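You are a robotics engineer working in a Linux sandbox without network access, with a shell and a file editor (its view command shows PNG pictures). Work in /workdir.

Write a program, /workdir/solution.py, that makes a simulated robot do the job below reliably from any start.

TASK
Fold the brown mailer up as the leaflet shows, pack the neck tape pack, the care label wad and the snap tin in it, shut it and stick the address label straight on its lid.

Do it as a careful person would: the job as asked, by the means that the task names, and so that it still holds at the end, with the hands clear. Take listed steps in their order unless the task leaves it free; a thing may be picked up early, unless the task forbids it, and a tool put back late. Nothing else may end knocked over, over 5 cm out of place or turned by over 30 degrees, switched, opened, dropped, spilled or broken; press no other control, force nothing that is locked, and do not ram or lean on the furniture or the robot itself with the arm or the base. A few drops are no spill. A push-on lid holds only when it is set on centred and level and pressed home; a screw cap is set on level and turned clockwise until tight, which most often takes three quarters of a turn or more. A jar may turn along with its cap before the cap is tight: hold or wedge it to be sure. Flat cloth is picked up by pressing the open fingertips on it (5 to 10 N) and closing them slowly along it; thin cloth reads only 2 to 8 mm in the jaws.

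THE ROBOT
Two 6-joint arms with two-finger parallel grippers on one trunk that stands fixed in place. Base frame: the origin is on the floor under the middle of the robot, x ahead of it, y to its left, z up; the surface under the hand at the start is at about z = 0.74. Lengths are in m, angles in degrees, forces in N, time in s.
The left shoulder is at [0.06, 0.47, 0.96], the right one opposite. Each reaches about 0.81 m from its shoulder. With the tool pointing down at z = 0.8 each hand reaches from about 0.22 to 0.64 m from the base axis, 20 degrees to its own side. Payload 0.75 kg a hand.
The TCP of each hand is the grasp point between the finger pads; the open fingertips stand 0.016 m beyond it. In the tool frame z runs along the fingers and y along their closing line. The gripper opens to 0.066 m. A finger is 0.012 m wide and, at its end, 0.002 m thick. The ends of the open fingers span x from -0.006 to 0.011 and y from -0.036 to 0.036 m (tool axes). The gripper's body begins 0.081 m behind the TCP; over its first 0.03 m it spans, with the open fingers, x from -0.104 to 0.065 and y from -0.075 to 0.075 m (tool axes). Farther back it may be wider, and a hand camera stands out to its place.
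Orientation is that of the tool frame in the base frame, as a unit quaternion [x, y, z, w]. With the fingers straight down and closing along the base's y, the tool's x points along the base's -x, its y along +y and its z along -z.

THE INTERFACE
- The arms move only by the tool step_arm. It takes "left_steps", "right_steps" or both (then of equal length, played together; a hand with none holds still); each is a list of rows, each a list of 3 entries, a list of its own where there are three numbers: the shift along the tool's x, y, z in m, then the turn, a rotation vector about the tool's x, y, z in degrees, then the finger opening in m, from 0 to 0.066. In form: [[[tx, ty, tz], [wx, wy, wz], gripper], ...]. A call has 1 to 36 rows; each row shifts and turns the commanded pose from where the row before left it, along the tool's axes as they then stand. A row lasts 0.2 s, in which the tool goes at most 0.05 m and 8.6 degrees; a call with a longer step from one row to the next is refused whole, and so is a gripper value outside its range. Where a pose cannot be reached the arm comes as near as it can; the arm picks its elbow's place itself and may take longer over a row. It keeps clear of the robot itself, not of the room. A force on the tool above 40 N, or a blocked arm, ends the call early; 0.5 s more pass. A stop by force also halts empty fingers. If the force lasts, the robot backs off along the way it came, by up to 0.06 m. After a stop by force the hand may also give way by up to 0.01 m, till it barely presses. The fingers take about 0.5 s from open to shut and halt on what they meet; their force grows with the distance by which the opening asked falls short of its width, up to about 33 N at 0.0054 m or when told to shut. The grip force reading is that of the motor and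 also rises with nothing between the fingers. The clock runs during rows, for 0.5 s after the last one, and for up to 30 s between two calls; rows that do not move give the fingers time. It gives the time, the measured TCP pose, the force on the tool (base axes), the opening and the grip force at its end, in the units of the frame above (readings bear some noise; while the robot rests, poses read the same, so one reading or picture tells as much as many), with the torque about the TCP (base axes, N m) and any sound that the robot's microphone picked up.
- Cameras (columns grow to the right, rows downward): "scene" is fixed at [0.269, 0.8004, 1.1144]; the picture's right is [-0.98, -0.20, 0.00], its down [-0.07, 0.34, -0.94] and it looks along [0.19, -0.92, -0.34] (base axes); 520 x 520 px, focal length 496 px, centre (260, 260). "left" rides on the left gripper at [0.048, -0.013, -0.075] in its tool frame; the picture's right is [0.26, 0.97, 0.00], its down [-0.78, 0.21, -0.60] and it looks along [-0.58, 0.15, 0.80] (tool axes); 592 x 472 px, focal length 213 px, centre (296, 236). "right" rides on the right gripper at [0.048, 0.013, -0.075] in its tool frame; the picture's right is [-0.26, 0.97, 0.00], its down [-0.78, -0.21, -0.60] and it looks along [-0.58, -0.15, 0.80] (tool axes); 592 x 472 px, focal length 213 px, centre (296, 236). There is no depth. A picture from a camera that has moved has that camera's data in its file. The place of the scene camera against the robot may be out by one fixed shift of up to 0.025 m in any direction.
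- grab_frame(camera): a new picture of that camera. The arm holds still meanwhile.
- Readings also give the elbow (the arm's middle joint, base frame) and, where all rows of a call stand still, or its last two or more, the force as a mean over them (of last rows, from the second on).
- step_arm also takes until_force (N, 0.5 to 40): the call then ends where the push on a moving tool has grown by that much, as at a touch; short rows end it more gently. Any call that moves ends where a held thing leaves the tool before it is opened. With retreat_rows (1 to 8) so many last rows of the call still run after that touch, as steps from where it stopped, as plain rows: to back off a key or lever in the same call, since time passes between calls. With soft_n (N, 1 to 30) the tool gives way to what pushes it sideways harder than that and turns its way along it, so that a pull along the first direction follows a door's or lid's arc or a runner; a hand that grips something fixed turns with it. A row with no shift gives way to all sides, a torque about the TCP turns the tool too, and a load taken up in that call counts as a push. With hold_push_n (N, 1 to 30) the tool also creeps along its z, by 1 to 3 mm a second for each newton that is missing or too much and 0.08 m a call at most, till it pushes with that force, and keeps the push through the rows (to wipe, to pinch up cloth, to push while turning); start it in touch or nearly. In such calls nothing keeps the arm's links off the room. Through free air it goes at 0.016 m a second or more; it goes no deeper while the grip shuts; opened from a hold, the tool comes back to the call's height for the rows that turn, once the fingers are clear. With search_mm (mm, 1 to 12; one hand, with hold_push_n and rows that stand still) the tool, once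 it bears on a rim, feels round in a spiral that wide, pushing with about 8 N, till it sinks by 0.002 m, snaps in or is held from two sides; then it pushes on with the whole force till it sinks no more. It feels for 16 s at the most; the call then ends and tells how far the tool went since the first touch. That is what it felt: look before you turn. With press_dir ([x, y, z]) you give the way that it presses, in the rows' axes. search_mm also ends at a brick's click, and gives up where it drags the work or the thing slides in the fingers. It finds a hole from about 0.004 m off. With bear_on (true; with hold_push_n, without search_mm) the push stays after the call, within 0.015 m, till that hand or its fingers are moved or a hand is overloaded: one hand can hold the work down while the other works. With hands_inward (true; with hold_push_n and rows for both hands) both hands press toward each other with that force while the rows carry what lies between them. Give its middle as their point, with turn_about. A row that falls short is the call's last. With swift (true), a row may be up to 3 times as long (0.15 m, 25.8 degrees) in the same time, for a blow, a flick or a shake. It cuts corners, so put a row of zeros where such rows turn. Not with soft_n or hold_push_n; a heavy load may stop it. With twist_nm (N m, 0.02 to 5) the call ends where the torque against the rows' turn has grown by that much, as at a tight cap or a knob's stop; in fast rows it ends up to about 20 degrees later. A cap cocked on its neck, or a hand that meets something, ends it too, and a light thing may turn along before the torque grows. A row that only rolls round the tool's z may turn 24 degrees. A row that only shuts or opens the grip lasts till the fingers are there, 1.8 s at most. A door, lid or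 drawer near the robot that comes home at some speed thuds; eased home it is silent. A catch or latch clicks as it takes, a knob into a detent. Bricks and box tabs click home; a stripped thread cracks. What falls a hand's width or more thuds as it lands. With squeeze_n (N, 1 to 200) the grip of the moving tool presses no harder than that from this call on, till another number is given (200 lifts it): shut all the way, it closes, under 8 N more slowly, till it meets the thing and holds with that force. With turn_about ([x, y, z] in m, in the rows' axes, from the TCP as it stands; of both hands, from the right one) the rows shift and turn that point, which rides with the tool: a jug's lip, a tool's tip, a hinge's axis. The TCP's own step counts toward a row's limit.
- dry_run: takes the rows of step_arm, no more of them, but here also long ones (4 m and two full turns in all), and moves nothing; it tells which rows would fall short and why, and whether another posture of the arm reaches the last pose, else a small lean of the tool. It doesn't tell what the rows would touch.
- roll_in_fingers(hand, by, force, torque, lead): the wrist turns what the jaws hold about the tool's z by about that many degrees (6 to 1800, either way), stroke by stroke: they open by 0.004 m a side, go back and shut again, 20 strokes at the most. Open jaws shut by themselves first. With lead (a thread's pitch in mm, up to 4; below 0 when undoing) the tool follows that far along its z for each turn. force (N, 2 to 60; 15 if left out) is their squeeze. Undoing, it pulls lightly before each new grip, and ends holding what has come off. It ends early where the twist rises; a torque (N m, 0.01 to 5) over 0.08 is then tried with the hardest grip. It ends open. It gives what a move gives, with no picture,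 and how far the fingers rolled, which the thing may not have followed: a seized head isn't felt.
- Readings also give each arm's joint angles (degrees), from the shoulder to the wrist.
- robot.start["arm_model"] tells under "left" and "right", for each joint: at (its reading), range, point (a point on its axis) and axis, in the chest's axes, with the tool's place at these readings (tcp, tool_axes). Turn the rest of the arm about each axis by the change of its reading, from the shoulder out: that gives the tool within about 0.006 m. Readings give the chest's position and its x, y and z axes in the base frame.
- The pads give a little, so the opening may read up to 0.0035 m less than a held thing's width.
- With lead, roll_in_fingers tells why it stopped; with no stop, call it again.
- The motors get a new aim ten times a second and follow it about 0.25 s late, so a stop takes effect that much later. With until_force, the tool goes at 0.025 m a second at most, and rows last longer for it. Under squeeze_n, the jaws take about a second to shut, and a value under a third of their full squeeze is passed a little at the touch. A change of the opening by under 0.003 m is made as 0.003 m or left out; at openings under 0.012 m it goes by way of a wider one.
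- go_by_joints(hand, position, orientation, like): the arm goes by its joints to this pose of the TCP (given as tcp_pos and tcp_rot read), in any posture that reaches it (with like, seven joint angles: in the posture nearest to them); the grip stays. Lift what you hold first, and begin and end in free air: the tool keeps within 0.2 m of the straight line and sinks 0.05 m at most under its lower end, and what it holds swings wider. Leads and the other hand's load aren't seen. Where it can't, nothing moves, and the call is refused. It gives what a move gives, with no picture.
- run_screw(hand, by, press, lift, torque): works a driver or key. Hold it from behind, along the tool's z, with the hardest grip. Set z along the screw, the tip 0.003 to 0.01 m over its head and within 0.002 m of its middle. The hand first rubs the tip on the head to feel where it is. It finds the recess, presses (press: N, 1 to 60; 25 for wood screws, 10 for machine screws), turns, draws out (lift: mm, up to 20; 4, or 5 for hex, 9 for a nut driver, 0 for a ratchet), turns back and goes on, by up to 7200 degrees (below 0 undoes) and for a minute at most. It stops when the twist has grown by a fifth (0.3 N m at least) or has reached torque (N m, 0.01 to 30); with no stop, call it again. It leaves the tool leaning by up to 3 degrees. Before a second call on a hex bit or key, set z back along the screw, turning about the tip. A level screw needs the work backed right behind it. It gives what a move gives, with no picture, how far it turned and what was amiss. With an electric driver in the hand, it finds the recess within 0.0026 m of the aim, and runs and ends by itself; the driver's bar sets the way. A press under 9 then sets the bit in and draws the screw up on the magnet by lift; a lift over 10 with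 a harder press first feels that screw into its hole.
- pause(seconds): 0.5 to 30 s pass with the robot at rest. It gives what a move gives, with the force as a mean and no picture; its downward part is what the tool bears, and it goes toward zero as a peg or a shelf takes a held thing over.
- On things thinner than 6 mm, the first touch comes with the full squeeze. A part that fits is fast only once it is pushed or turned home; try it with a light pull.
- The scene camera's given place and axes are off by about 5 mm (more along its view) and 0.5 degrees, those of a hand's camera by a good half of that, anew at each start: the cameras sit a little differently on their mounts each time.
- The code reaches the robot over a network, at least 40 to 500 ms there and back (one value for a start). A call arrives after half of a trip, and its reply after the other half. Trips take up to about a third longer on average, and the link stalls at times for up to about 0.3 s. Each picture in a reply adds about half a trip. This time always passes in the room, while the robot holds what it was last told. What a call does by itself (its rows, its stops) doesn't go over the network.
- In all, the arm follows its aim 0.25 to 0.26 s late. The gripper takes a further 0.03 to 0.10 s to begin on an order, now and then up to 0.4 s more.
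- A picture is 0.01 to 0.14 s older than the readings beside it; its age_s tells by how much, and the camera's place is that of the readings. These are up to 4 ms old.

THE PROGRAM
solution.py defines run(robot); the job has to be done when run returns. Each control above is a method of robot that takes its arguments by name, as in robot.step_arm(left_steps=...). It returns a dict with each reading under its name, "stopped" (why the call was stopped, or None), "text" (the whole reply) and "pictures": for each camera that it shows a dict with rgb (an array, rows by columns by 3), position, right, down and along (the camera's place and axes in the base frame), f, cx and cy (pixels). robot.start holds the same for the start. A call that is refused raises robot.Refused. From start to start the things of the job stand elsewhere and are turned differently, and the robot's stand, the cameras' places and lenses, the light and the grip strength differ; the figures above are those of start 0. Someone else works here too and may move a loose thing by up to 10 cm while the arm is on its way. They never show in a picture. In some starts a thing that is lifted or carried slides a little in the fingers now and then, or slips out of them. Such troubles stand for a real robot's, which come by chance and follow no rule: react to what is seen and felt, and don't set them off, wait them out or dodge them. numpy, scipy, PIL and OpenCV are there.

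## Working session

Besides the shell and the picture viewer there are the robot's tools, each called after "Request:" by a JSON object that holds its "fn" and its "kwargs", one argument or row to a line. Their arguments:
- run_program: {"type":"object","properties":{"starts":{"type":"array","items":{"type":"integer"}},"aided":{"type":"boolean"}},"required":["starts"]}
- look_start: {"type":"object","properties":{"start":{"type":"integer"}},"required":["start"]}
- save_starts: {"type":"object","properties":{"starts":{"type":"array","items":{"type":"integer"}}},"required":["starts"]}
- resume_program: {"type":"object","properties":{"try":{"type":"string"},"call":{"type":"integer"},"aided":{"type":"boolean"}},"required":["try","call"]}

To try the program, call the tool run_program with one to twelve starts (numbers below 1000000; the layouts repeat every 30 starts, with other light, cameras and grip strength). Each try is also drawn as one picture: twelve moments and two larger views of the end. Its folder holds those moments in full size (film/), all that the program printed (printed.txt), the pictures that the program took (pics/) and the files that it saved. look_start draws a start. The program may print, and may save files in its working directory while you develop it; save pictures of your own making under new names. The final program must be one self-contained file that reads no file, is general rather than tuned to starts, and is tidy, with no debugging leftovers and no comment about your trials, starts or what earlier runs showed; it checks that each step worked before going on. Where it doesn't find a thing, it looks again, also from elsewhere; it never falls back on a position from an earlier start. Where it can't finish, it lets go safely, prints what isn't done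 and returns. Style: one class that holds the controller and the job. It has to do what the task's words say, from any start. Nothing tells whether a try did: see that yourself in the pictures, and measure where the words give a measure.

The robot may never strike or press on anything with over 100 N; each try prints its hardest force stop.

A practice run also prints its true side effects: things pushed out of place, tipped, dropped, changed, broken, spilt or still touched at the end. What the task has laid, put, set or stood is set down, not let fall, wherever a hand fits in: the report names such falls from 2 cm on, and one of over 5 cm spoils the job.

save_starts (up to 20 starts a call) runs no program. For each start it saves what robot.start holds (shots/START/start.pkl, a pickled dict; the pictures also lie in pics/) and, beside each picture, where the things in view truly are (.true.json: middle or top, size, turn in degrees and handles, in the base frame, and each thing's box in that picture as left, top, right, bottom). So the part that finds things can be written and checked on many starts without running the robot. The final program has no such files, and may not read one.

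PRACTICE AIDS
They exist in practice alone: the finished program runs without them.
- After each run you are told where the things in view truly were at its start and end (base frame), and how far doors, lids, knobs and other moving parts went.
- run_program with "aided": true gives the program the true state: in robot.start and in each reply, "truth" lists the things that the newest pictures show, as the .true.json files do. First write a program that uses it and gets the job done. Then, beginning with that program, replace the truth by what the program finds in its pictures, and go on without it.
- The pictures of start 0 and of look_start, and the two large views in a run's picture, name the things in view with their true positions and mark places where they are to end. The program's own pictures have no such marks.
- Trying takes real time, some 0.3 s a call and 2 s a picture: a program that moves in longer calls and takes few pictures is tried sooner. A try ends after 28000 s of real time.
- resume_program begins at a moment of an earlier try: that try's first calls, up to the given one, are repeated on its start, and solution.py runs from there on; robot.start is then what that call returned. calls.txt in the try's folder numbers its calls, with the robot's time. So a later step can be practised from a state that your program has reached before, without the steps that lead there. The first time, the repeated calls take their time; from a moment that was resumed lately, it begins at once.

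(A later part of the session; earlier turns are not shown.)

Request:
{"fn": "run_program", "kwargs": {
  "starts": [150,151,152,154,155,158,160,161,163,164,167,178],
  "aided": false
}}

```text
start 150: the program ran to its end; ended at 1237 s after 643 calls; force stops 0; side effects: none; picture: runs/130_start150/film.png
truly, at the start (base frame, m): brown mailer middle [0.345, -0.038, 0.741], turned -85.0 degrees; neck tape pack middle [0.523, 0.207, 0.756], turned -171.0 degrees; brown mailer inside top [0.348, -0.038, 0.743], turned -85.0 degrees; care label wad middle [0.495, 0.343, 0.757], turned -164.0 degrees; snap tin middle [0.504, 0.276, 0.757], turned -168.0 degrees; address label middle [0.372, -0.342, 0.816], turned -75.0 degrees; brown mailer left inner wall middle [0.327, 0.155, 0.741], turned to 0.0 degrees (shut 90.0, open 0.0); brown mailer left wall top middle [0.33, 0.121, 0.741], turned to 0.0 degrees (shut 90.0, open 0.0); brown mailer left outer wall middle [0.333, 0.086, 0.741], turned to -0.0 degrees (shut 90.0, open 0.0); brown mailer left back ear middle [0.42, 0.084, 0.741], turned to 0.0 degrees (shut 90.0, open 0.0); trim board middle [0.509, 0.274, 0.744], turned -168.0 degrees; brown mailer front wall middle [0.257, -0.046, 0.741], turned to 0.0 degrees (shut 90.0, open 0.0); brown mailer right front ear middle [0.269, -0.161, 0.741], turned to -0.0 degrees (shut 90.0, open 0.0); brown mailer left front ear middle [0.248, 0.068, 0.741], turned to -0.0 degrees (shut 90.0, open 0.0); brown mailer right outer wall middle [0.356, -0.163, 0.741], turned to -0.0 degrees (shut 90.0, open 0.0); brown mailer left lid wing middle [0.509, 0.082, 0.741], turned to 0.0 degrees (shut 90.0, open 0.0)
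truly, at the end (base frame, m): brown mailer middle [0.311, 0.013, 0.741], turned -85.0 degrees; address label middle [0.314, 0.01, 0.804], turned -89.0 degrees; brown mailer right wall top middle [0.319, -0.077, 0.804], turned to 94.0 degrees (shut 90.0, open 0.0); brown mailer left wall top middle [0.303, 0.102, 0.805], turned to 88.7 degrees (shut 90.0, open 0.0); brown mailer right outer wall middle [0.319, -0.081, 0.773], turned to 89.6 degrees (shut 90.0, open 0.0); brown mailer left outer wall middle [0.303, 0.106, 0.773], turned to 89.6 degrees (shut 90.0, open 0.0); brown mailer right lid wing middle [0.319, -0.069, 0.779], turned to 90.7 degrees (shut 90.0, open 0.0); brown mailer right inner wall middle [0.319, -0.073, 0.773], turned to 85.4 degrees (shut 90.0, open 0.0); brown mailer left inner wall middle [0.303, 0.099, 0.774], turned to 90.6 degrees (shut 90.0, open 0.0); brown mailer left lid wing middle [0.305, 0.092, 0.779], turned to 95.5 degrees (shut 90.0, open 0.0); brown mailer lid middle [0.311, 0.013, 0.802], turned to 91.4 degrees (shut 90.0, open 0.0); label feeder middle [0.431, -0.327, 0.777], turned -75.0 degrees; brown mailer front wall middle [0.254, 0.007, 0.773], turned to 89.4 degrees (shut 90.0, open 0.0); brown mailer tuck flap middle [0.257, 0.008, 0.772], turned to 88.2 degrees (shut 90.0, open 0.0); brown mailer back wall middle [0.367, 0.018, 0.773], turned to 91.0 degrees (shut 90.0, open 0.0); trim board middle [0.509, 0.274, 0.744], turned -168.0 degrees
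truly, parts that move: brown mailer left inner wall turns from 90 (shut) to 0 (open) degrees: 0 at the start, -0.5 to 111.1 on the way, 90.6 at the end; brown mailer left wall top turns from 90 (shut) to 0 (open) degrees: 0 at the start, -0.1 to 99.5 on the way, 88.7 at the end; brown mailer left outer wall turns from 90 (shut) to 0 (open) degrees: -0 at the start, -0.6 to 90.4 on the way, 89.6 at the end; brown mailer left back ear turns from 90 (shut) to 0 (open) degrees: 0 at the start, -78.5 to 145.3 on the way, 89.5 at the end; brown mailer front wall turns from 90 (shut) to 0 (open) degrees: 0 at the start, 0 to 160.4 on the way, 89.4 at the end; brown mailer right front ear turns from 90 (shut) to 0 (open) degrees: -0 at the start, -69.3 to 143.2 on the way, 89.5 at the end; brown mailer left front ear turns from 90 (shut) to 0 (open) degrees: -0 at the start, -34 to 143.7 on the way, 89.5 at the end; brown mailer right outer wall turns from 90 (shut) to 0 (open) degrees: -0 at the start, -0.6 to 90.3 on the way, 89.6 at the end
The mailer is folded, packed, shut and labelled.

start 151: the program ran to its end; ended at 1547 s after 687 calls; force stops 0; side effects: none; picture: runs/130_start151/film.png
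truly, at the start (base frame, m): brown mailer middle [0.311, 0.147, 0.741], turned -114.0 degrees; neck tape pack middle [0.314, 0.462, 0.756], turned 74.0 degrees; brown mailer inside top [0.315, 0.145, 0.743], turned -114.0 degrees; care label wad middle [0.449, 0.43, 0.757], turned 81.0 degrees; snap tin middle [0.384, 0.45, 0.757], turned 77.0 degrees; address label middle [0.401, -0.204, 0.816], turned -92.0 degrees; brown mailer right outer wall middle [0.261, 0.032, 0.741], turned to -0.0 degrees (shut 90.0, open 0.0); brown mailer right wall top middle [0.246, 0.001, 0.741], turned to 0.0 degrees (shut 90.0, open 0.0); brown mailer right back ear middle [0.344, 0.006, 0.741], turned to 0.0 degrees (shut 90.0, open 0.0); brown mailer right inner wall middle [0.232, -0.031, 0.741], turned to 0.0 degrees (shut 90.0, open 0.0); brown mailer right front ear middle [0.186, 0.077, 0.741], turned to -0.0 degrees (shut 90.0, open 0.0); brown mailer back wall middle [0.392, 0.111, 0.741], turned to -0.0 degrees (shut 90.0, open 0.0); brown mailer right lid wing middle [0.428, -0.021, 0.741], turned to 0.0 degrees (shut 90.0, open 0.0); trim board middle [0.381, 0.446, 0.744], turned 77.0 degrees; brown mailer front wall middle [0.231, 0.182, 0.741], turned to 0.0 degrees (shut 90.0, open 0.0); brown mailer lid middle [0.471, 0.076, 0.741], turned to -0.0 degrees (shut 90.0, open 0.0)
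truly, at the end (base frame, m): address label middle [0.382, 0.071, 0.804], turned -79.0 degrees; brown mailer left wall top middle [0.366, 0.16, 0.805], turned to 89.1 degrees (shut 90.0, open 0.0); brown mailer right wall top middle [0.401, -0.017, 0.804], turned to 94.0 degrees (shut 90.0, open 0.0); label feeder middle [0.462, -0.206, 0.777], turned -93.0 degrees; brown mailer left outer wall middle [0.366, 0.163, 0.773], turned to 89.6 degrees (shut 90.0, open 0.0); brown mailer right outer wall middle [0.402, -0.02, 0.773], turned to 89.6 degrees (shut 90.0, open 0.0); brown mailer left inner wall middle [0.367, 0.156, 0.774], turned to 90.2 degrees (shut 90.0, open 0.0); brown mailer left lid wing middle [0.37, 0.15, 0.779], turned to 95.6 degrees (shut 90.0, open 0.0); brown mailer right lid wing middle [0.4, -0.007, 0.779], turned to 95.4 degrees (shut 90.0, open 0.0); brown mailer right inner wall middle [0.401, -0.013, 0.773], turned to 85.4 degrees (shut 90.0, open 0.0); brown mailer lid middle [0.384, 0.071, 0.802], turned to 91.3 degrees (shut 90.0, open 0.0); brown mailer front wall middle [0.328, 0.06, 0.773], turned to 89.3 degrees (shut 90.0, open 0.0); brown mailer tuck flap middle [0.331, 0.061, 0.772], turned to 88.3 degrees (shut 90.0, open 0.0); trim board middle [0.381, 0.446, 0.744], turned 77.0 degrees; brown mailer back wall middle [0.439, 0.082, 0.773], turned to 91.1 degrees (shut 90.0, open 0.0); pressing cloth middle [0.471, -0.408, 0.762], its own corners [[0.421, -0.491, 0.75], [0.525, -0.483, 0.748], [0.528, -0.334, 0.767], [0.392, -0.345, 0.796]], 35% lying open
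truly, parts that move: brown mailer right outer wall turns from 90 (shut) to 0 (open) degrees: -0 at the start, -2.5 to 90.4 on the way, 89.6 at the end; brown mailer right wall top turns from 90 (shut) to 0 (open) degrees: 0 at the start, -0.2 to 98.5 on the way, 94 at the end; brown mailer right back ear turns from 90 (shut) to 0 (open) degrees: 0 at the start, -43.5 to 144.7 on the way, 89.5 at the end; brown mailer right inner wall turns from 90 (shut) to 0 (open) degrees: 0 at the start, 0 to 111.9 on the way, 85.4 at the end; brown mailer right front ear turns from 90 (shut) to 0 (open) degrees: -0 at the start, -27.1 to 143.4 on the way, 89.5 at the end; brown mailer back wall turns from 90 (shut) to 0 (open) degrees: -0 at the start, -0 to 163.1 on the way, 91.1 at the end; brown mailer right lid wing turns from 90 (shut) to 0 (open) degrees: 0 at the start, 0 to 160.6 on the way, 95.4 at the end; brown mailer front wall turns from 90 (shut) to 0 (open) degrees: 0 at the start, 0 to 148.1 on the way, 89.3 at the end
The mailer is folded, packed, shut and labelled.

start 152: the program ran to its end; ended at 1226 s after 624 calls; force stops 0; side effects: none; picture: runs/130_start152/film.png
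truly, at the start (base frame, m): brown mailer middle [0.309, 0.042, 0.741], turned -105.0 degrees; neck tape pack middle [0.44, 0.336, 0.756], turned 31.0 degrees; brown mailer inside top [0.313, 0.041, 0.743], turned -105.0 degrees; care label wad middle [0.516, 0.221, 0.757], turned 38.0 degrees; snap tin middle [0.482, 0.279, 0.757], turned 34.0 degrees; address label middle [0.348, -0.357, 0.816], turned -80.0 degrees; brown mailer right outer wall middle [0.277, -0.079, 0.741], turned to -0.0 degrees (shut 90.0, open 0.0); brown mailer right wall top middle [0.268, -0.112, 0.741], turned to 0.0 degrees (shut 90.0, open 0.0); brown mailer right back ear middle [0.363, -0.091, 0.741], turned to 0.0 degrees (shut 90.0, open 0.0); brown mailer right inner wall middle [0.259, -0.145, 0.741], turned to 0.0 degrees (shut 90.0, open 0.0); brown mailer right front ear middle [0.196, -0.047, 0.741], turned to -0.0 degrees (shut 90.0, open 0.0); brown mailer back wall middle [0.394, 0.02, 0.741], turned to -0.0 degrees (shut 90.0, open 0.0); brown mailer front wall middle [0.224, 0.065, 0.741], turned to 0.0 degrees (shut 90.0, open 0.0); brown mailer right lid wing middle [0.451, -0.104, 0.741], turned to 0.0 degrees (shut 90.0, open 0.0); brown mailer lid middle [0.478, -0.002, 0.741], turned to -0.0 degrees (shut 90.0, open 0.0); brown mailer left inner wall middle [0.359, 0.23, 0.741], turned to 0.0 degrees (shut 90.0, open 0.0)
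truly, at the end (base frame, m): address label middle [0.32, 0.015, 0.804], turned -86.0 degrees; brown mailer left wall top middle [0.315, 0.106, 0.805], turned to 88.4 degrees (shut 90.0, open 0.0); brown mailer right wall top middle [0.329, -0.074, 0.804], turned to 94.0 degrees (shut 90.0, open 0.0); brown mailer left outer wall middle [0.314, 0.11, 0.773], turned to 89.6 degrees (shut 90.0, open 0.0); brown mailer right outer wall middle [0.329, -0.077, 0.773], turned to 89.6 degrees (shut 90.0, open 0.0); brown mailer left inner wall middle [0.315, 0.103, 0.774], turned to 90.9 degrees (shut 90.0, open 0.0); brown mailer left lid wing middle [0.316, 0.096, 0.779], turned to 95.3 degrees (shut 90.0, open 0.0); brown mailer right lid wing middle [0.329, -0.065, 0.779], turned to 90.7 degrees (shut 90.0, open 0.0); brown mailer right inner wall middle [0.328, -0.07, 0.773], turned to 85.3 degrees (shut 90.0, open 0.0); brown mailer lid middle [0.322, 0.016, 0.802], turned to 91.2 degrees (shut 90.0, open 0.0); label feeder middle [0.407, -0.345, 0.777], turned -81.0 degrees; brown mailer front wall middle [0.265, 0.012, 0.773], turned to 89.2 degrees (shut 90.0, open 0.0); brown mailer tuck flap middle [0.268, 0.012, 0.772], turned to 88.4 degrees (shut 90.0, open 0.0); brown mailer back wall middle [0.377, 0.021, 0.773], turned to 91.2 degrees (shut 90.0, open 0.0); trim board middle [0.477, 0.279, 0.744], turned 34.0 degrees; pressing cloth middle [0.471, -0.558, 0.762], its own corners [[0.421, -0.641, 0.75], [0.525, -0.633, 0.748], [0.528, -0.484, 0.767], [0.392, -0.495, 0.796]], 35% lying open
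truly, parts that move: brown mailer right outer wall turns from 90 (shut) to 0 (open) degrees: -0 at the start, -1.7 to 90.3 on the way, 89.6 at the end; brown mailer right wall top turns from 90 (shut) to 0 (open) degrees: 0 at the start, 0 to 98.3 on the way, 94 at the end; brown mailer right back ear turns from 90 (shut) to 0 (open) degrees: 0 at the start, -43.9 to 145.2 on the way, 89.5 at the end; brown mailer right inner wall turns from 90 (shut) to 0 (open) degrees: 0 at the start, -0.3 to 114.7 on the way, 85.3 at the end; brown mailer right front ear turns from 90 (shut) to 0 (open) degrees: -0 at the start, -59.7 to 145 on the way, 89.5 at the end; brown mailer back wall turns from 90 (shut) to 0 (open) degrees: -0 at the start, -0 to 163.2 on the way, 91.2 at the end; brown mailer front wall turns from 90 (shut) to 0 (open) degrees: 0 at the start, 0 to 156.5 on the way, 89.2 at the end; brown mailer right lid wing turns from 90 (shut) to 0 (open) degrees: 0 at the start, 0 to 159.6 on the way, 90.7 at the end
The mailer is folded, packed, shut and labelled.

start 154: the program ran to its end; ended at 85 s after 54 calls; force stops 0; side effects: none; picture: runs/130_start154/film.png
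truly, at the start (base frame, m): brown mailer middle [0.327, 0.123, 0.741], turned -95.0 degrees; neck tape pack middle [0.38, 0.443, 0.756], turned 68.0 degrees; brown mailer inside top [0.331, 0.122, 0.743], turned -95.0 degrees; care label wad middle [0.51, 0.399, 0.757], turned 75.0 degrees; snap tin middle [0.448, 0.424, 0.757], turned 71.0 degrees; address label middle [0.371, -0.257, 0.816], turned -78.0 degrees; brown mailer right outer wall middle [0.316, -0.002, 0.741], turned to -0.0 degrees (shut 90.0, open 0.0); brown mailer right wall top middle [0.313, -0.037, 0.741], turned to 0.0 degrees (shut 90.0, open 0.0); brown mailer right front ear middle [0.23, 0.016, 0.741], turned to -0.0 degrees (shut 90.0, open 0.0); brown mailer right inner wall middle [0.31, -0.071, 0.741], turned to 0.0 degrees (shut 90.0, open 0.0); brown mailer right back ear middle [0.403, 0.0, 0.741], turned to 0.0 degrees (shut 90.0, open 0.0); brown mailer front wall middle [0.239, 0.13, 0.741], turned to 0.0 degrees (shut 90.0, open 0.0); trim board middle [0.444, 0.421, 0.744], turned 71.0 degrees; brown mailer back wall middle [0.414, 0.115, 0.741], turned to -0.0 degrees (shut 90.0, open 0.0); brown mailer left inner wall middle [0.343, 0.316, 0.741], turned to 0.0 degrees (shut 90.0, open 0.0); brown mailer right lid wing middle [0.492, 0.002, 0.741], turned to 0.0 degrees (shut 90.0, open 0.0)
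truly, at the end (base frame, m): brown mailer middle [0.327, 0.123, 0.741], turned -95.0 degrees; neck tape pack middle [0.38, 0.443, 0.756], turned 68.0 degrees; brown mailer inside top [0.331, 0.122, 0.743], turned -95.0 degrees; care label wad middle [0.51, 0.399, 0.757], turned 75.0 degrees; snap tin middle [0.448, 0.424, 0.757], turned 71.0 degrees; address label middle [0.371, -0.257, 0.816], turned -78.0 degrees; label feeder middle [0.431, -0.244, 0.777], turned -78.0 degrees; pressing cloth middle [0.47, -0.459, 0.762], its own corners [[0.421, -0.541, 0.75], [0.524, -0.533, 0.748], [0.528, -0.384, 0.767], [0.391, -0.395, 0.796]], 35% lying open; brown mailer left inner wall middle [0.343, 0.316, 0.741], turned to 0.0 degrees (shut 90.0, open 0.0); cloth dish middle [0.47, -0.47, 0.752], turned -90.0 degrees; brown mailer left wall top middle [0.34, 0.282, 0.741], turned to 0.0 degrees (shut 90.0, open 0.0); trim board middle [0.444, 0.421, 0.744], turned 71.0 degrees; brown mailer left front ear middle [0.25, 0.245, 0.741], turned to -0.0 degrees (shut 90.0, open 0.0); brown mailer left outer wall middle [0.337, 0.247, 0.741], turned to -0.0 degrees (shut 90.0, open 0.0); brown mailer left back ear middle [0.423, 0.23, 0.741], turned to 0.0 degrees (shut 90.0, open 0.0); brown mailer right inner wall middle [0.31, -0.071, 0.741], turned to 0.0 degrees (shut 90.0, open 0.0)
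truly, parts that move: brown mailer right outer wall turns from 90 (shut) to 0 (open) degrees: -0 at the start, -0 to -0 on the way, -0 at the end; brown mailer right wall top turns from 90 (shut) to 0 (open) degrees: 0 at the start, 0 to 0 on the way, 0 at the end; brown mailer right front ear turns from 90 (shut) to 0 (open) degrees: -0 at the start, -0 to -0 on the way, -0 at the end; brown mailer right inner wall turns from 90 (shut) to 0 (open) degrees: 0 at the start, 0 to 0 on the way, 0 at the end; brown mailer right back ear turns from 90 (shut) to 0 (open) degrees: 0 at the start, 0 to 0 on the way, 0 at the end; brown mailer front wall turns from 90 (shut) to 0 (open) degrees: 0 at the start, 0 to 0 on the way, 0 at the end; brown mailer back wall turns from 90 (shut) to 0 (open) degrees: -0 at the start, -0 to -0 on the way, -0 at the end; brown mailer left inner wall turns from 90 (shut) to 0 (open) degrees: 0 at the start, 0 to 0 on the way, 0 at the end
Stopped: not found: care label wad. Not done: finding the things, the front and back walls, the left back ear, the left front ear, the right back ear, the right front ear, the left wall, the right wall, the lid's left flaps, the lid's right flaps, packing, shutting the lid, the label.

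start 155: the program ran to its end; ended at 1189 s after 594 calls; force stops 0; side effects: none; picture: runs/130_start155/film.png
truly, at the start (base frame, m): brown mailer middle [0.35, 0.013, 0.741], turned -90.0 degrees; neck tape pack middle [0.432, 0.344, 0.756], turned 131.0 degrees; brown mailer inside top [0.354, 0.013, 0.743], turned -90.0 degrees; care label wad middle [0.531, 0.44, 0.757], turned 138.0 degrees; snap tin middle [0.48, 0.397, 0.757], turned 134.0 degrees; address label middle [0.355, -0.283, 0.816], turned -94.0 degrees; brown mailer back wall middle [0.439, 0.012, 0.741], turned to -0.0 degrees (shut 90.0, open 0.0); brown mailer front wall middle [0.263, 0.013, 0.741], turned to 0.0 degrees (shut 90.0, open 0.0); brown mailer right outer wall middle [0.35, -0.112, 0.741], turned to -0.0 degrees (shut 90.0, open 0.0); brown mailer right back ear middle [0.437, -0.103, 0.741], turned to 0.0 degrees (shut 90.0, open 0.0); brown mailer right front ear middle [0.263, -0.102, 0.741], turned to -0.0 degrees (shut 90.0, open 0.0); brown mailer left outer wall middle [0.351, 0.138, 0.741], turned to -0.0 degrees (shut 90.0, open 0.0); brown mailer right wall top middle [0.35, -0.147, 0.741], turned to 0.0 degrees (shut 90.0, open 0.0); brown mailer left back ear middle [0.437, 0.127, 0.741], turned to 0.0 degrees (shut 90.0, open 0.0); brown mailer left front ear middle [0.264, 0.128, 0.741], turned to -0.0 degrees (shut 90.0, open 0.0); brown mailer left wall top middle [0.351, 0.173, 0.741], turned to 0.0 degrees (shut 90.0, open 0.0)
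truly, at the end (base frame, m): address label middle [0.363, 0.054, 0.804], turned -83.0 degrees; brown mailer left wall top middle [0.35, 0.142, 0.805], turned to 89.5 degrees (shut 90.0, open 0.0); brown mailer right wall top middle [0.379, -0.036, 0.804], turned to 94.1 degrees (shut 90.0, open 0.0); brown mailer left outer wall middle [0.349, 0.146, 0.773], turned to 89.6 degrees (shut 90.0, open 0.0); brown mailer left lid wing middle [0.353, 0.132, 0.779], turned to 94.8 degrees (shut 90.0, open 0.0); brown mailer left inner wall middle [0.351, 0.139, 0.774], turned to 89.8 degrees (shut 90.0, open 0.0); brown mailer right outer wall middle [0.38, -0.039, 0.773], turned to 89.6 degrees (shut 90.0, open 0.0); brown mailer right lid wing middle [0.379, -0.026, 0.779], turned to 94.9 degrees (shut 90.0, open 0.0); brown mailer right inner wall middle [0.379, -0.032, 0.773], turned to 85.3 degrees (shut 90.0, open 0.0); label feeder middle [0.415, -0.286, 0.777], turned -95.0 degrees; brown mailer lid middle [0.365, 0.053, 0.802], turned to 91.3 degrees (shut 90.0, open 0.0); brown mailer front wall middle [0.309, 0.044, 0.773], turned to 89.3 degrees (shut 90.0, open 0.0); brown mailer tuck flap middle [0.311, 0.045, 0.772], turned to 88.3 degrees (shut 90.0, open 0.0); brown mailer back wall middle [0.42, 0.062, 0.773], turned to 91.1 degrees (shut 90.0, open 0.0); trim board middle [0.481, 0.392, 0.744], turned 134.0 degrees; pressing cloth middle [0.47, -0.459, 0.762], its own corners [[0.421, -0.541, 0.75], [0.524, -0.533, 0.748], [0.528, -0.384, 0.767], [0.391, -0.395, 0.796]], 35% lying open
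truly, parts that move: brown mailer back wall turns from 90 (shut) to 0 (open) degrees: -0 at the start, -0 to 163.3 on the way, 91.1 at the end; brown mailer front wall turns from 90 (shut) to 0 (open) degrees: 0 at the start, 0 to 157.6 on the way, 89.3 at the end; brown mailer right outer wall turns from 90 (shut) to 0 (open) degrees: -0 at the start, -1.5 to 90.4 on the way, 89.6 at the end; brown mailer right back ear turns from 90 (shut) to 0 (open) degrees: 0 at the start, -43.1 to 145 on the way, 89.5 at the end; brown mailer right front ear turns from 90 (shut) to 0 (open) degrees: -0 at the start, -63.3 to 143.9 on the way, 89.5 at the end; brown mailer left outer wall turns from 90 (shut) to 0 (open) degrees: -0 at the start, -1.6 to 90.4 on the way, 89.6 at the end; brown mailer right wall top turns from 90 (shut) to 0 (open) degrees: 0 at the start, -0.7 to 98.3 on the way, 94.1 at the end; brown mailer left back ear turns from 90 (shut) to 0 (open) degrees: 0 at the start, -78.8 to 146.1 on the way, 89.5 at the end
The mailer is folded, packed, shut and labelled.

start 158: the program ran to its end; ended at 1267 s after 584 calls; force stops 0; side effects: none; picture: runs/130_start158/film.png
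truly, at the start (base frame, m): brown mailer middle [0.306, -0.032, 0.741], turned -86.0 degrees; neck tape pack middle [0.463, 0.302, 0.756], turned 174.0 degrees; brown mailer inside top [0.31, -0.031, 0.743], turned -86.0 degrees; care label wad middle [0.471, 0.439, 0.757], turned -179.0 degrees; snap tin middle [0.463, 0.373, 0.757], turned 177.0 degrees; address label middle [0.412, -0.296, 0.816], turned -70.0 degrees; brown mailer back wall middle [0.394, -0.026, 0.741], turned to -0.0 degrees (shut 90.0, open 0.0); brown mailer right back ear middle [0.4, -0.141, 0.741], turned to 0.0 degrees (shut 90.0, open 0.0); brown mailer right outer wall middle [0.314, -0.156, 0.741], turned to -0.0 degrees (shut 90.0, open 0.0); brown mailer front wall middle [0.219, -0.037, 0.741], turned to 0.0 degrees (shut 90.0, open 0.0); brown mailer lid middle [0.48, -0.021, 0.741], turned to -0.0 degrees (shut 90.0, open 0.0); brown mailer right wall top middle [0.317, -0.191, 0.741], turned to 0.0 degrees (shut 90.0, open 0.0); brown mailer left back ear middle [0.385, 0.089, 0.741], turned to 0.0 degrees (shut 90.0, open 0.0); brown mailer right lid wing middle [0.488, -0.126, 0.741], turned to 0.0 degrees (shut 90.0, open 0.0); brown mailer left outer wall middle [0.298, 0.093, 0.741], turned to -0.0 degrees (shut 90.0, open 0.0); brown mailer right front ear middle [0.227, -0.152, 0.741], turned to -0.0 degrees (shut 90.0, open 0.0)
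truly, at the end (base frame, m): address label middle [0.339, 0.036, 0.804], turned -86.0 degrees; brown mailer left wall top middle [0.333, 0.127, 0.805], turned to 88.3 degrees (shut 90.0, open 0.0); brown mailer right wall top middle [0.349, -0.053, 0.805], turned to 88.8 degrees (shut 90.0, open 0.0); brown mailer left outer wall middle [0.333, 0.13, 0.773], turned to 89.6 degrees (shut 90.0, open 0.0); brown mailer left lid wing middle [0.335, 0.117, 0.779], turned to 94.6 degrees (shut 90.0, open 0.0); brown mailer right outer wall middle [0.35, -0.056, 0.773], turned to 89.6 degrees (shut 90.0, open 0.0); brown mailer left inner wall middle [0.334, 0.123, 0.774], turned to 91.0 degrees (shut 90.0, open 0.0); brown mailer right lid wing middle [0.349, -0.043, 0.779], turned to 93.6 degrees (shut 90.0, open 0.0); brown mailer right inner wall middle [0.349, -0.049, 0.774], turned to 90.6 degrees (shut 90.0, open 0.0); label feeder middle [0.468, -0.275, 0.777], turned -72.0 degrees; brown mailer lid middle [0.342, 0.037, 0.802], turned to 91.2 degrees (shut 90.0, open 0.0); brown mailer front wall middle [0.285, 0.032, 0.773], turned to 89.2 degrees (shut 90.0, open 0.0); brown mailer tuck flap middle [0.288, 0.033, 0.772], turned to 88.4 degrees (shut 90.0, open 0.0); brown mailer back wall middle [0.397, 0.042, 0.773], turned to 91.2 degrees (shut 90.0, open 0.0); trim board middle [0.467, 0.37, 0.744], turned 177.0 degrees; pressing cloth middle [0.47, -0.509, 0.762], its own corners [[0.421, -0.591, 0.75], [0.524, -0.583, 0.748], [0.528, -0.434, 0.767], [0.391, -0.445, 0.796]], 35% lying open
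truly, parts that move: brown mailer back wall turns from 90 (shut) to 0 (open) degrees: -0 at the start, -0 to 163.3 on the way, 91.2 at the end; brown mailer right back ear turns from 90 (shut) to 0 (open) degrees: 0 at the start, -43.8 to 144.9 on the way, 89.5 at the end; brown mailer right outer wall turns from 90 (shut) to 0 (open) degrees: -0 at the start, -1 to 90.4 on the way, 89.6 at the end; brown mailer front wall turns from 90 (shut) to 0 (open) degrees: 0 at the start, 0 to 155.2 on the way, 89.2 at the end; brown mailer lid turns from 90 (shut) to 0 (open) degrees: -0 at the start, -57.5 to 91.3 on the way, 91.2 at the end; brown mailer right wall top turns from 90 (shut) to 0 (open) degrees: 0 at the start, -0.7 to 98.2 on the way, 88.8 at the end; brown mailer left back ear turns from 90 (shut) to 0 (open) degrees: 0 at the start, -78.8 to 146.5 on the way, 89.5 at the end; brown mailer right lid wing turns from 90 (shut) to 0 (open) degrees: 0 at the start, 0 to 157.4 on the way, 93.6 at the end
The mailer is folded, packed, shut and labelled.

start 160: the program ran to its end; ended at 1211 s after 606 calls; force stops 0; side effects: none; picture: runs/130_start160/film.png
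truly, at the start (base frame, m): brown mailer middle [0.319, 0.018, 0.741], turned -99.0 degrees; neck tape pack middle [0.433, 0.306, 0.756], turned 135.0 degrees; brown mailer inside top [0.323, 0.017, 0.743], turned -99.0 degrees; care label wad middle [0.525, 0.408, 0.757], turned 142.0 degrees; snap tin middle [0.477, 0.361, 0.757], turned 138.0 degrees; address label middle [0.386, -0.214, 0.816], turned -121.0 degrees; brown mailer right back ear middle [0.387, -0.109, 0.741], turned to 0.0 degrees (shut 90.0, open 0.0); brown mailer right outer wall middle [0.3, -0.106, 0.741], turned to -0.0 degrees (shut 90.0, open 0.0); brown mailer back wall middle [0.406, 0.004, 0.741], turned to -0.0 degrees (shut 90.0, open 0.0); brown mailer right wall top middle [0.295, -0.141, 0.741], turned to 0.0 degrees (shut 90.0, open 0.0); brown mailer right inner wall middle [0.29, -0.174, 0.741], turned to 0.0 degrees (shut 90.0, open 0.0); brown mailer right front ear middle [0.216, -0.083, 0.741], turned to -0.0 degrees (shut 90.0, open 0.0); brown mailer right lid wing middle [0.476, -0.113, 0.741], turned to 0.0 degrees (shut 90.0, open 0.0); brown mailer front wall middle [0.232, 0.031, 0.741], turned to 0.0 degrees (shut 90.0, open 0.0); brown mailer lid middle [0.491, -0.008, 0.741], turned to -0.0 degrees (shut 90.0, open 0.0); label feeder middle [0.438, -0.246, 0.777], turned -121.0 degrees
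truly, at the end (base frame, m): address label middle [0.353, 0.067, 0.804], turned -83.0 degrees; brown mailer right wall top middle [0.371, -0.028, 0.805], turned to 89.0 degrees (shut 90.0, open 0.0); brown mailer left wall top middle [0.339, 0.149, 0.805], turned to 88.1 degrees (shut 90.0, open 0.0); brown mailer right outer wall middle [0.372, -0.031, 0.773], turned to 89.6 degrees (shut 90.0, open 0.0); brown mailer right lid wing middle [0.37, -0.018, 0.779], turned to 94.1 degrees (shut 90.0, open 0.0); brown mailer right inner wall middle [0.371, -0.024, 0.774], turned to 90.3 degrees (shut 90.0, open 0.0); brown mailer left outer wall middle [0.338, 0.153, 0.773], turned to 89.6 degrees (shut 90.0, open 0.0); brown mailer left lid wing middle [0.342, 0.14, 0.779], turned to 93.8 degrees (shut 90.0, open 0.0); brown mailer left inner wall middle [0.339, 0.146, 0.774], turned to 91.2 degrees (shut 90.0, open 0.0); label feeder middle [0.438, -0.246, 0.777], turned -121.0 degrees; brown mailer lid middle [0.355, 0.061, 0.802], turned to 91.4 degrees (shut 90.0, open 0.0); brown mailer front wall middle [0.299, 0.05, 0.773], turned to 89.4 degrees (shut 90.0, open 0.0); brown mailer back wall middle [0.41, 0.071, 0.773], turned to 91.0 degrees (shut 90.0, open 0.0); trim board middle [0.478, 0.356, 0.744], turned 138.0 degrees; pressing cloth middle [0.471, -0.458, 0.762], its own corners [[0.421, -0.541, 0.75], [0.525, -0.533, 0.748], [0.528, -0.384, 0.767], [0.392, -0.395, 0.796]], 35% lying open
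truly, parts that move: brown mailer right back ear turns from 90 (shut) to 0 (open) degrees: 0 at the start, -42.2 to 144.2 on the way, 89.5 at the end; brown mailer right outer wall turns from 90 (shut) to 0 (open) degrees: -0 at the start, -0 to 90.4 on the way, 89.6 at the end; brown mailer back wall turns from 90 (shut) to 0 (open) degrees: -0 at the start, -0 to 163.1 on the way, 91 at the end; brown mailer right wall top turns from 90 (shut) to 0 (open) degrees: 0 at the start, -0.8 to 98.1 on the way, 89 at the end; brown mailer right inner wall turns from 90 (shut) to 0 (open) degrees: 0 at the start, 0 to 114.4 on the way, 90.3 at the end; brown mailer right front ear turns from 90 (shut) to 0 (open) degrees: -0 at the start, -57.9 to 144.1 on the way, 89.5 at the end; brown mailer right lid wing turns from 90 (shut) to 0 (open) degrees: 0 at the start, 0 to 157.8 on the way, 94.1 at the end; brown mailer front wall turns from 90 (shut) to 0 (open) degrees: 0 at the start, 0 to 156 on the way, 89.4 at the end
The mailer is folded, packed, shut and labelled.

start 161: the program ran to its end; ended at 1353 s after 666 calls; force stops 0; side effects: none; picture: runs/130_start161/film.png
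truly, at the start (base frame, m): brown mailer middle [0.353, 0.158, 0.741], turned -60.0 degrees; neck tape pack middle [0.31, 0.507, 0.756], turned 52.0 degrees; brown mailer inside top [0.356, 0.16, 0.743], turned -60.0 degrees; care label wad middle [0.423, 0.427, 0.757], turned 59.0 degrees; snap tin middle [0.371, 0.469, 0.757], turned 55.0 degrees; address label middle [0.352, -0.208, 0.816], turned -97.0 degrees; brown mailer right front ear middle [0.336, 0.015, 0.741], turned to -0.0 degrees (shut 90.0, open 0.0); brown mailer front wall middle [0.277, 0.114, 0.741], turned to 0.0 degrees (shut 90.0, open 0.0); brown mailer right outer wall middle [0.416, 0.05, 0.741], turned to -0.0 degrees (shut 90.0, open 0.0); brown mailer right wall top middle [0.433, 0.02, 0.741], turned to 0.0 degrees (shut 90.0, open 0.0); brown mailer right inner wall middle [0.451, -0.009, 0.741], turned to 0.0 degrees (shut 90.0, open 0.0); brown mailer left front ear middle [0.22, 0.213, 0.741], turned to -0.0 degrees (shut 90.0, open 0.0); brown mailer right back ear middle [0.485, 0.103, 0.741], turned to 0.0 degrees (shut 90.0, open 0.0); label feeder middle [0.412, -0.216, 0.777], turned -97.0 degrees; brown mailer back wall middle [0.429, 0.203, 0.741], turned to -0.0 degrees (shut 90.0, open 0.0); brown mailer left outer wall middle [0.289, 0.266, 0.741], turned to -0.0 degrees (shut 90.0, open 0.0)
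truly, at the end (base frame, m): address label middle [0.377, 0.068, 0.804], turned -80.0 degrees; brown mailer left wall top middle [0.364, 0.155, 0.805], turned to 88.9 degrees (shut 90.0, open 0.0); brown mailer right wall top middle [0.397, -0.023, 0.804], turned to 94.1 degrees (shut 90.0, open 0.0); label feeder middle [0.412, -0.215, 0.777], turned -98.0 degrees; brown mailer left outer wall middle [0.364, 0.158, 0.773], turned to 89.6 degrees (shut 90.0, open 0.0); brown mailer right outer wall middle [0.397, -0.026, 0.773], turned to 89.6 degrees (shut 90.0, open 0.0); brown mailer left lid wing middle [0.367, 0.145, 0.779], turned to 94.8 degrees (shut 90.0, open 0.0); brown mailer left inner wall middle [0.365, 0.151, 0.774], turned to 90.4 degrees (shut 90.0, open 0.0); brown mailer right lid wing middle [0.396, -0.013, 0.779], turned to 94.7 degrees (shut 90.0, open 0.0); brown mailer right inner wall middle [0.396, -0.019, 0.773], turned to 85.3 degrees (shut 90.0, open 0.0); brown mailer lid middle [0.381, 0.066, 0.802], turned to 91.2 degrees (shut 90.0, open 0.0); brown mailer front wall middle [0.324, 0.056, 0.773], turned to 89.2 degrees (shut 90.0, open 0.0); brown mailer tuck flap middle [0.327, 0.056, 0.772], turned to 88.4 degrees (shut 90.0, open 0.0); brown mailer back wall middle [0.435, 0.076, 0.773], turned to 91.2 degrees (shut 90.0, open 0.0); trim board middle [0.366, 0.467, 0.744], turned 55.0 degrees; pressing cloth middle [0.47, -0.409, 0.762], its own corners [[0.421, -0.491, 0.75], [0.524, -0.483, 0.748], [0.528, -0.334, 0.767], [0.391, -0.345, 0.796]], 35% lying open
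truly, parts that move: brown mailer right front ear turns from 90 (shut) to 0 (open) degrees: -0 at the start, -31.4 to 142 on the way, 89.5 at the end; brown mailer front wall turns from 90 (shut) to 0 (open) degrees: 0 at the start, 0 to 149.9 on the way, 89.2 at the end; brown mailer right outer wall turns from 90 (shut) to 0 (open) degrees: -0 at the start, -0.6 to 90.4 on the way, 89.6 at the end; brown mailer right wall top turns from 90 (shut) to 0 (open) degrees: 0 at the start, -1.1 to 98.1 on the way, 94.1 at the end; brown mailer right inner wall turns from 90 (shut) to 0 (open) degrees: 0 at the start, -0.1 to 110.4 on the way, 85.3 at the end; brown mailer left front ear turns from 90 (shut) to 0 (open) degrees: -0 at the start, -12.7 to 145.2 on the way, 89.5 at the end; brown mailer right back ear turns from 90 (shut) to 0 (open) degrees: 0 at the start, -45.2 to 145.2 on the way, 89.5 at the end; brown mailer back wall turns from 90 (shut) to 0 (open) degrees: -0 at the start, -0 to 162.7 on the way, 91.2 at the end
The mailer is folded, packed, shut and labelled.

start 163: the program ran to its end; ended at 1220 s after 609 calls; force stops 0; side effects: none; picture: runs/130_start163/film.png
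truly, at the start (base frame, m): brown mailer middle [0.312, -0.04, 0.741], turned -108.0 degrees; neck tape pack middle [0.492, 0.367, 0.756], turned -2.0 degrees; brown mailer inside top [0.316, -0.041, 0.743], turned -108.0 degrees; care label wad middle [0.495, 0.229, 0.757], turned 5.0 degrees; snap tin middle [0.497, 0.296, 0.757], turned 1.0 degrees; address label middle [0.369, -0.34, 0.816], turned -97.0 degrees; brown mailer left inner wall middle [0.372, 0.144, 0.741], turned to 0.0 degrees (shut 90.0, open 0.0); brown mailer left wall top middle [0.361, 0.112, 0.741], turned to 0.0 degrees (shut 90.0, open 0.0); trim board middle [0.493, 0.299, 0.744], turned 1.0 degrees; brown mailer left outer wall middle [0.351, 0.079, 0.741], turned to -0.0 degrees (shut 90.0, open 0.0); brown mailer left front ear middle [0.265, 0.096, 0.741], turned to -0.0 degrees (shut 90.0, open 0.0); brown mailer left back ear middle [0.43, 0.042, 0.741], turned to 0.0 degrees (shut 90.0, open 0.0); brown mailer front wall middle [0.229, -0.013, 0.741], turned to 0.0 degrees (shut 90.0, open 0.0); brown mailer right outer wall middle [0.273, -0.159, 0.741], turned to -0.0 degrees (shut 90.0, open 0.0); brown mailer right front ear middle [0.194, -0.123, 0.741], turned to -0.0 degrees (shut 90.0, open 0.0); brown mailer back wall middle [0.396, -0.067, 0.741], turned to -0.0 degrees (shut 90.0, open 0.0)
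truly, at the end (base frame, m): address label middle [0.321, 0.016, 0.804], turned -88.0 degrees; brown mailer left wall top middle [0.316, 0.104, 0.805], turned to 88.4 degrees (shut 90.0, open 0.0); brown mailer right wall top middle [0.328, -0.076, 0.804], turned to 92.0 degrees (shut 90.0, open 0.0); brown mailer left outer wall middle [0.315, 0.107, 0.773], turned to 89.6 degrees (shut 90.0, open 0.0); brown mailer right outer wall middle [0.328, -0.08, 0.773], turned to 89.6 degrees (shut 90.0, open 0.0); brown mailer left lid wing middle [0.317, 0.094, 0.779], turned to 92.9 degrees (shut 90.0, open 0.0); brown mailer left inner wall middle [0.316, 0.1, 0.774], turned to 90.9 degrees (shut 90.0, open 0.0); brown mailer right lid wing middle [0.328, -0.067, 0.779], turned to 93.2 degrees (shut 90.0, open 0.0); brown mailer right inner wall middle [0.328, -0.073, 0.773], turned to 87.3 degrees (shut 90.0, open 0.0); brown mailer lid middle [0.322, 0.014, 0.802], turned to 91.2 degrees (shut 90.0, open 0.0); label feeder middle [0.429, -0.347, 0.777], turned -97.0 degrees; brown mailer front wall middle [0.265, 0.01, 0.773], turned to 89.2 degrees (shut 90.0, open 0.0); brown mailer tuck flap middle [0.268, 0.01, 0.772], turned to 88.3 degrees (shut 90.0, open 0.0); brown mailer back wall middle [0.377, 0.017, 0.773], turned to 91.2 degrees (shut 90.0, open 0.0); trim board middle [0.493, 0.299, 0.744], turned 1.0 degrees; pressing cloth middle [0.47, -0.559, 0.762], its own corners [[0.421, -0.641, 0.75], [0.524, -0.633, 0.748], [0.528, -0.484, 0.767], [0.391, -0.495, 0.796]], 35% lying open
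truly, parts that move: brown mailer left inner wall turns from 90 (shut) to 0 (open) degrees: 0 at the start, -0.1 to 115.2 on the way, 90.9 at the end; brown mailer left wall top turns from 90 (shut) to 0 (open) degrees: 0 at the start, -0.1 to 99.6 on the way, 88.4 at the end; brown mailer left outer wall turns from 90 (shut) to 0 (open) degrees: -0 at the start, -1.9 to 90.4 on the way, 89.6 at the end; brown mailer left front ear turns from 90 (shut) to 0 (open) degrees: -0 at the start, -34.1 to 146.7 on the way, 89.5 at the end; brown mailer left back ear turns from 90 (shut) to 0 (open) degrees: 0 at the start, -78.8 to 144.5 on the way, 89.5 at the end; brown mailer front wall turns from 90 (shut) to 0 (open) degrees: 0 at the start, 0 to 160.3 on the way, 89.2 at the end; brown mailer right outer wall turns from 90 (shut) to 0 (open) degrees: -0 at the start, -2.7 to 90.4 on the way, 89.6 at the end; brown mailer right front ear turns from 90 (shut) to 0 (open) degrees: -0 at the start, -68.1 to 140.9 on the way, 89.5 at the end
The mailer is folded, packed, shut and labelled.

start 164: the program ran to its end; ended at 1384 s after 640 calls; force stops 0; side effects: none; picture: runs/130_start164/film.png
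truly, at the start (base frame, m): brown mailer middle [0.308, 0.073, 0.741], turned -100.0 degrees; neck tape pack middle [0.298, 0.396, 0.756], turned 105.0 degrees; brown mailer inside top [0.312, 0.072, 0.743], turned -100.0 degrees; care label wad middle [0.429, 0.439, 0.757], turned 112.0 degrees; snap tin middle [0.364, 0.422, 0.757], turned 108.0 degrees; address label middle [0.407, -0.193, 0.816], turned -117.0 degrees; brown mailer right outer wall middle [0.286, -0.05, 0.741], turned to -0.0 degrees (shut 90.0, open 0.0); brown mailer right front ear middle [0.202, -0.025, 0.741], turned to -0.0 degrees (shut 90.0, open 0.0); brown mailer right wall top middle [0.279, -0.085, 0.741], turned to 0.0 degrees (shut 90.0, open 0.0); brown mailer front wall middle [0.221, 0.088, 0.741], turned to 0.0 degrees (shut 90.0, open 0.0); brown mailer right back ear middle [0.373, -0.056, 0.741], turned to 0.0 degrees (shut 90.0, open 0.0); brown mailer back wall middle [0.394, 0.057, 0.741], turned to -0.0 degrees (shut 90.0, open 0.0); brown mailer right inner wall middle [0.273, -0.118, 0.741], turned to 0.0 degrees (shut 90.0, open 0.0); brown mailer left outer wall middle [0.33, 0.196, 0.741], turned to -0.0 degrees (shut 90.0, open 0.0); brown mailer right lid wing middle [0.461, -0.062, 0.741], turned to 0.0 degrees (shut 90.0, open 0.0); brown mailer left front ear middle [0.243, 0.201, 0.741], turned to -0.0 degrees (shut 90.0, open 0.0)
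truly, at the end (base frame, m): address label middle [0.342, 0.033, 0.804], turned -87.0 degrees; brown mailer right wall top middle [0.35, -0.06, 0.805], turned to 90.4 degrees (shut 90.0, open 0.0); brown mailer left wall top middle [0.337, 0.12, 0.805], turned to 90.1 degrees (shut 90.0, open 0.0); brown mailer right outer wall middle [0.35, -0.064, 0.773], turned to 89.6 degrees (shut 90.0, open 0.0); brown mailer right lid wing middle [0.35, -0.051, 0.779], turned to 93.0 degrees (shut 90.0, open 0.0); brown mailer right inner wall middle [0.349, -0.056, 0.773], turned to 88.9 degrees (shut 90.0, open 0.0); brown mailer left outer wall middle [0.336, 0.123, 0.773], turned to 89.6 degrees (shut 90.0, open 0.0); brown mailer left inner wall middle [0.337, 0.116, 0.774], turned to 89.2 degrees (shut 90.0, open 0.0); brown mailer left lid wing middle [0.338, 0.109, 0.779], turned to 95.7 degrees (shut 90.0, open 0.0); label feeder middle [0.461, -0.221, 0.777], turned -117.0 degrees; brown mailer lid middle [0.343, 0.03, 0.802], turned to 91.3 degrees (shut 90.0, open 0.0); brown mailer front wall middle [0.286, 0.026, 0.773], turned to 89.3 degrees (shut 90.0, open 0.0); brown mailer tuck flap middle [0.289, 0.026, 0.772], turned to 88.3 degrees (shut 90.0, open 0.0); brown mailer back wall middle [0.399, 0.034, 0.773], turned to 91.1 degrees (shut 90.0, open 0.0); trim board middle [0.362, 0.417, 0.744], turned 108.0 degrees; pressing cloth middle [0.471, -0.458, 0.762], its own corners [[0.421, -0.541, 0.75], [0.525, -0.533, 0.748], [0.528, -0.384, 0.767], [0.392, -0.395, 0.796]], 35% lying open
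truly, parts that move: brown mailer right outer wall turns from 90 (shut) to 0 (open) degrees: -0 at the start, -1.6 to 90.3 on the way, 89.6 at the end; brown mailer right front ear turns from 90 (shut) to 0 (open) degrees: -0 at the start, -63.5 to 140.9 on the way, 89.5 at the end; brown mailer right wall top turns from 90 (shut) to 0 (open) degrees: 0 at the start, 0 to 98.3 on the way, 90.4 at the end; brown mailer front wall turns from 90 (shut) to 0 (open) degrees: 0 at the start, 0 to 158.7 on the way, 89.3 at the end; brown mailer right back ear turns from 90 (shut) to 0 (open) degrees: 0 at the start, -41.8 to 145.5 on the way, 89.5 at the end; brown mailer back wall turns from 90 (shut) to 0 (open) degrees: -0 at the start, -0 to 162.9 on the way, 91.1 at the end; brown mailer right inner wall turns from 90 (shut) to 0 (open) degrees: 0 at the start, -0.2 to 114.4 on the way, 88.9 at the end; brown mailer left outer wall turns from 90 (shut) to 0 (open) degrees: -0 at the start, -2.5 to 90.4 on the way, 89.6 at the end
The mailer is folded, packed, shut and labelled.

start 167: the program ran to its end; ended at 1520 s after 694 calls; force stops 0; side effects: none; picture: runs/130_start167/film.png
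truly, at the start (base frame, m): brown mailer middle [0.351, 0.128, 0.741], turned -71.0 degrees; neck tape pack middle [0.351, 0.501, 0.756], turned 11.0 degrees; brown mailer inside top [0.355, 0.13, 0.743], turned -71.0 degrees; care label wad middle [0.383, 0.367, 0.757], turned 18.0 degrees; snap tin middle [0.371, 0.433, 0.757], turned 14.0 degrees; address label middle [0.364, -0.214, 0.816], turned -67.0 degrees; brown mailer right front ear middle [0.307, -0.009, 0.741], turned to -0.0 degrees (shut 90.0, open 0.0); brown mailer front wall middle [0.268, 0.099, 0.741], turned to 0.0 degrees (shut 90.0, open 0.0); brown mailer right outer wall middle [0.392, 0.01, 0.741], turned to -0.0 degrees (shut 90.0, open 0.0); brown mailer right wall top middle [0.404, -0.023, 0.741], turned to 0.0 degrees (shut 90.0, open 0.0); brown mailer right inner wall middle [0.415, -0.055, 0.741], turned to 0.0 degrees (shut 90.0, open 0.0); trim board middle [0.367, 0.435, 0.744], turned 14.0 degrees; brown mailer right back ear middle [0.471, 0.048, 0.741], turned to 0.0 degrees (shut 90.0, open 0.0); brown mailer left front ear middle [0.231, 0.208, 0.741], turned to -0.0 degrees (shut 90.0, open 0.0); brown mailer back wall middle [0.434, 0.157, 0.741], turned to -0.0 degrees (shut 90.0, open 0.0); brown mailer left outer wall middle [0.31, 0.246, 0.741], turned to -0.0 degrees (shut 90.0, open 0.0)
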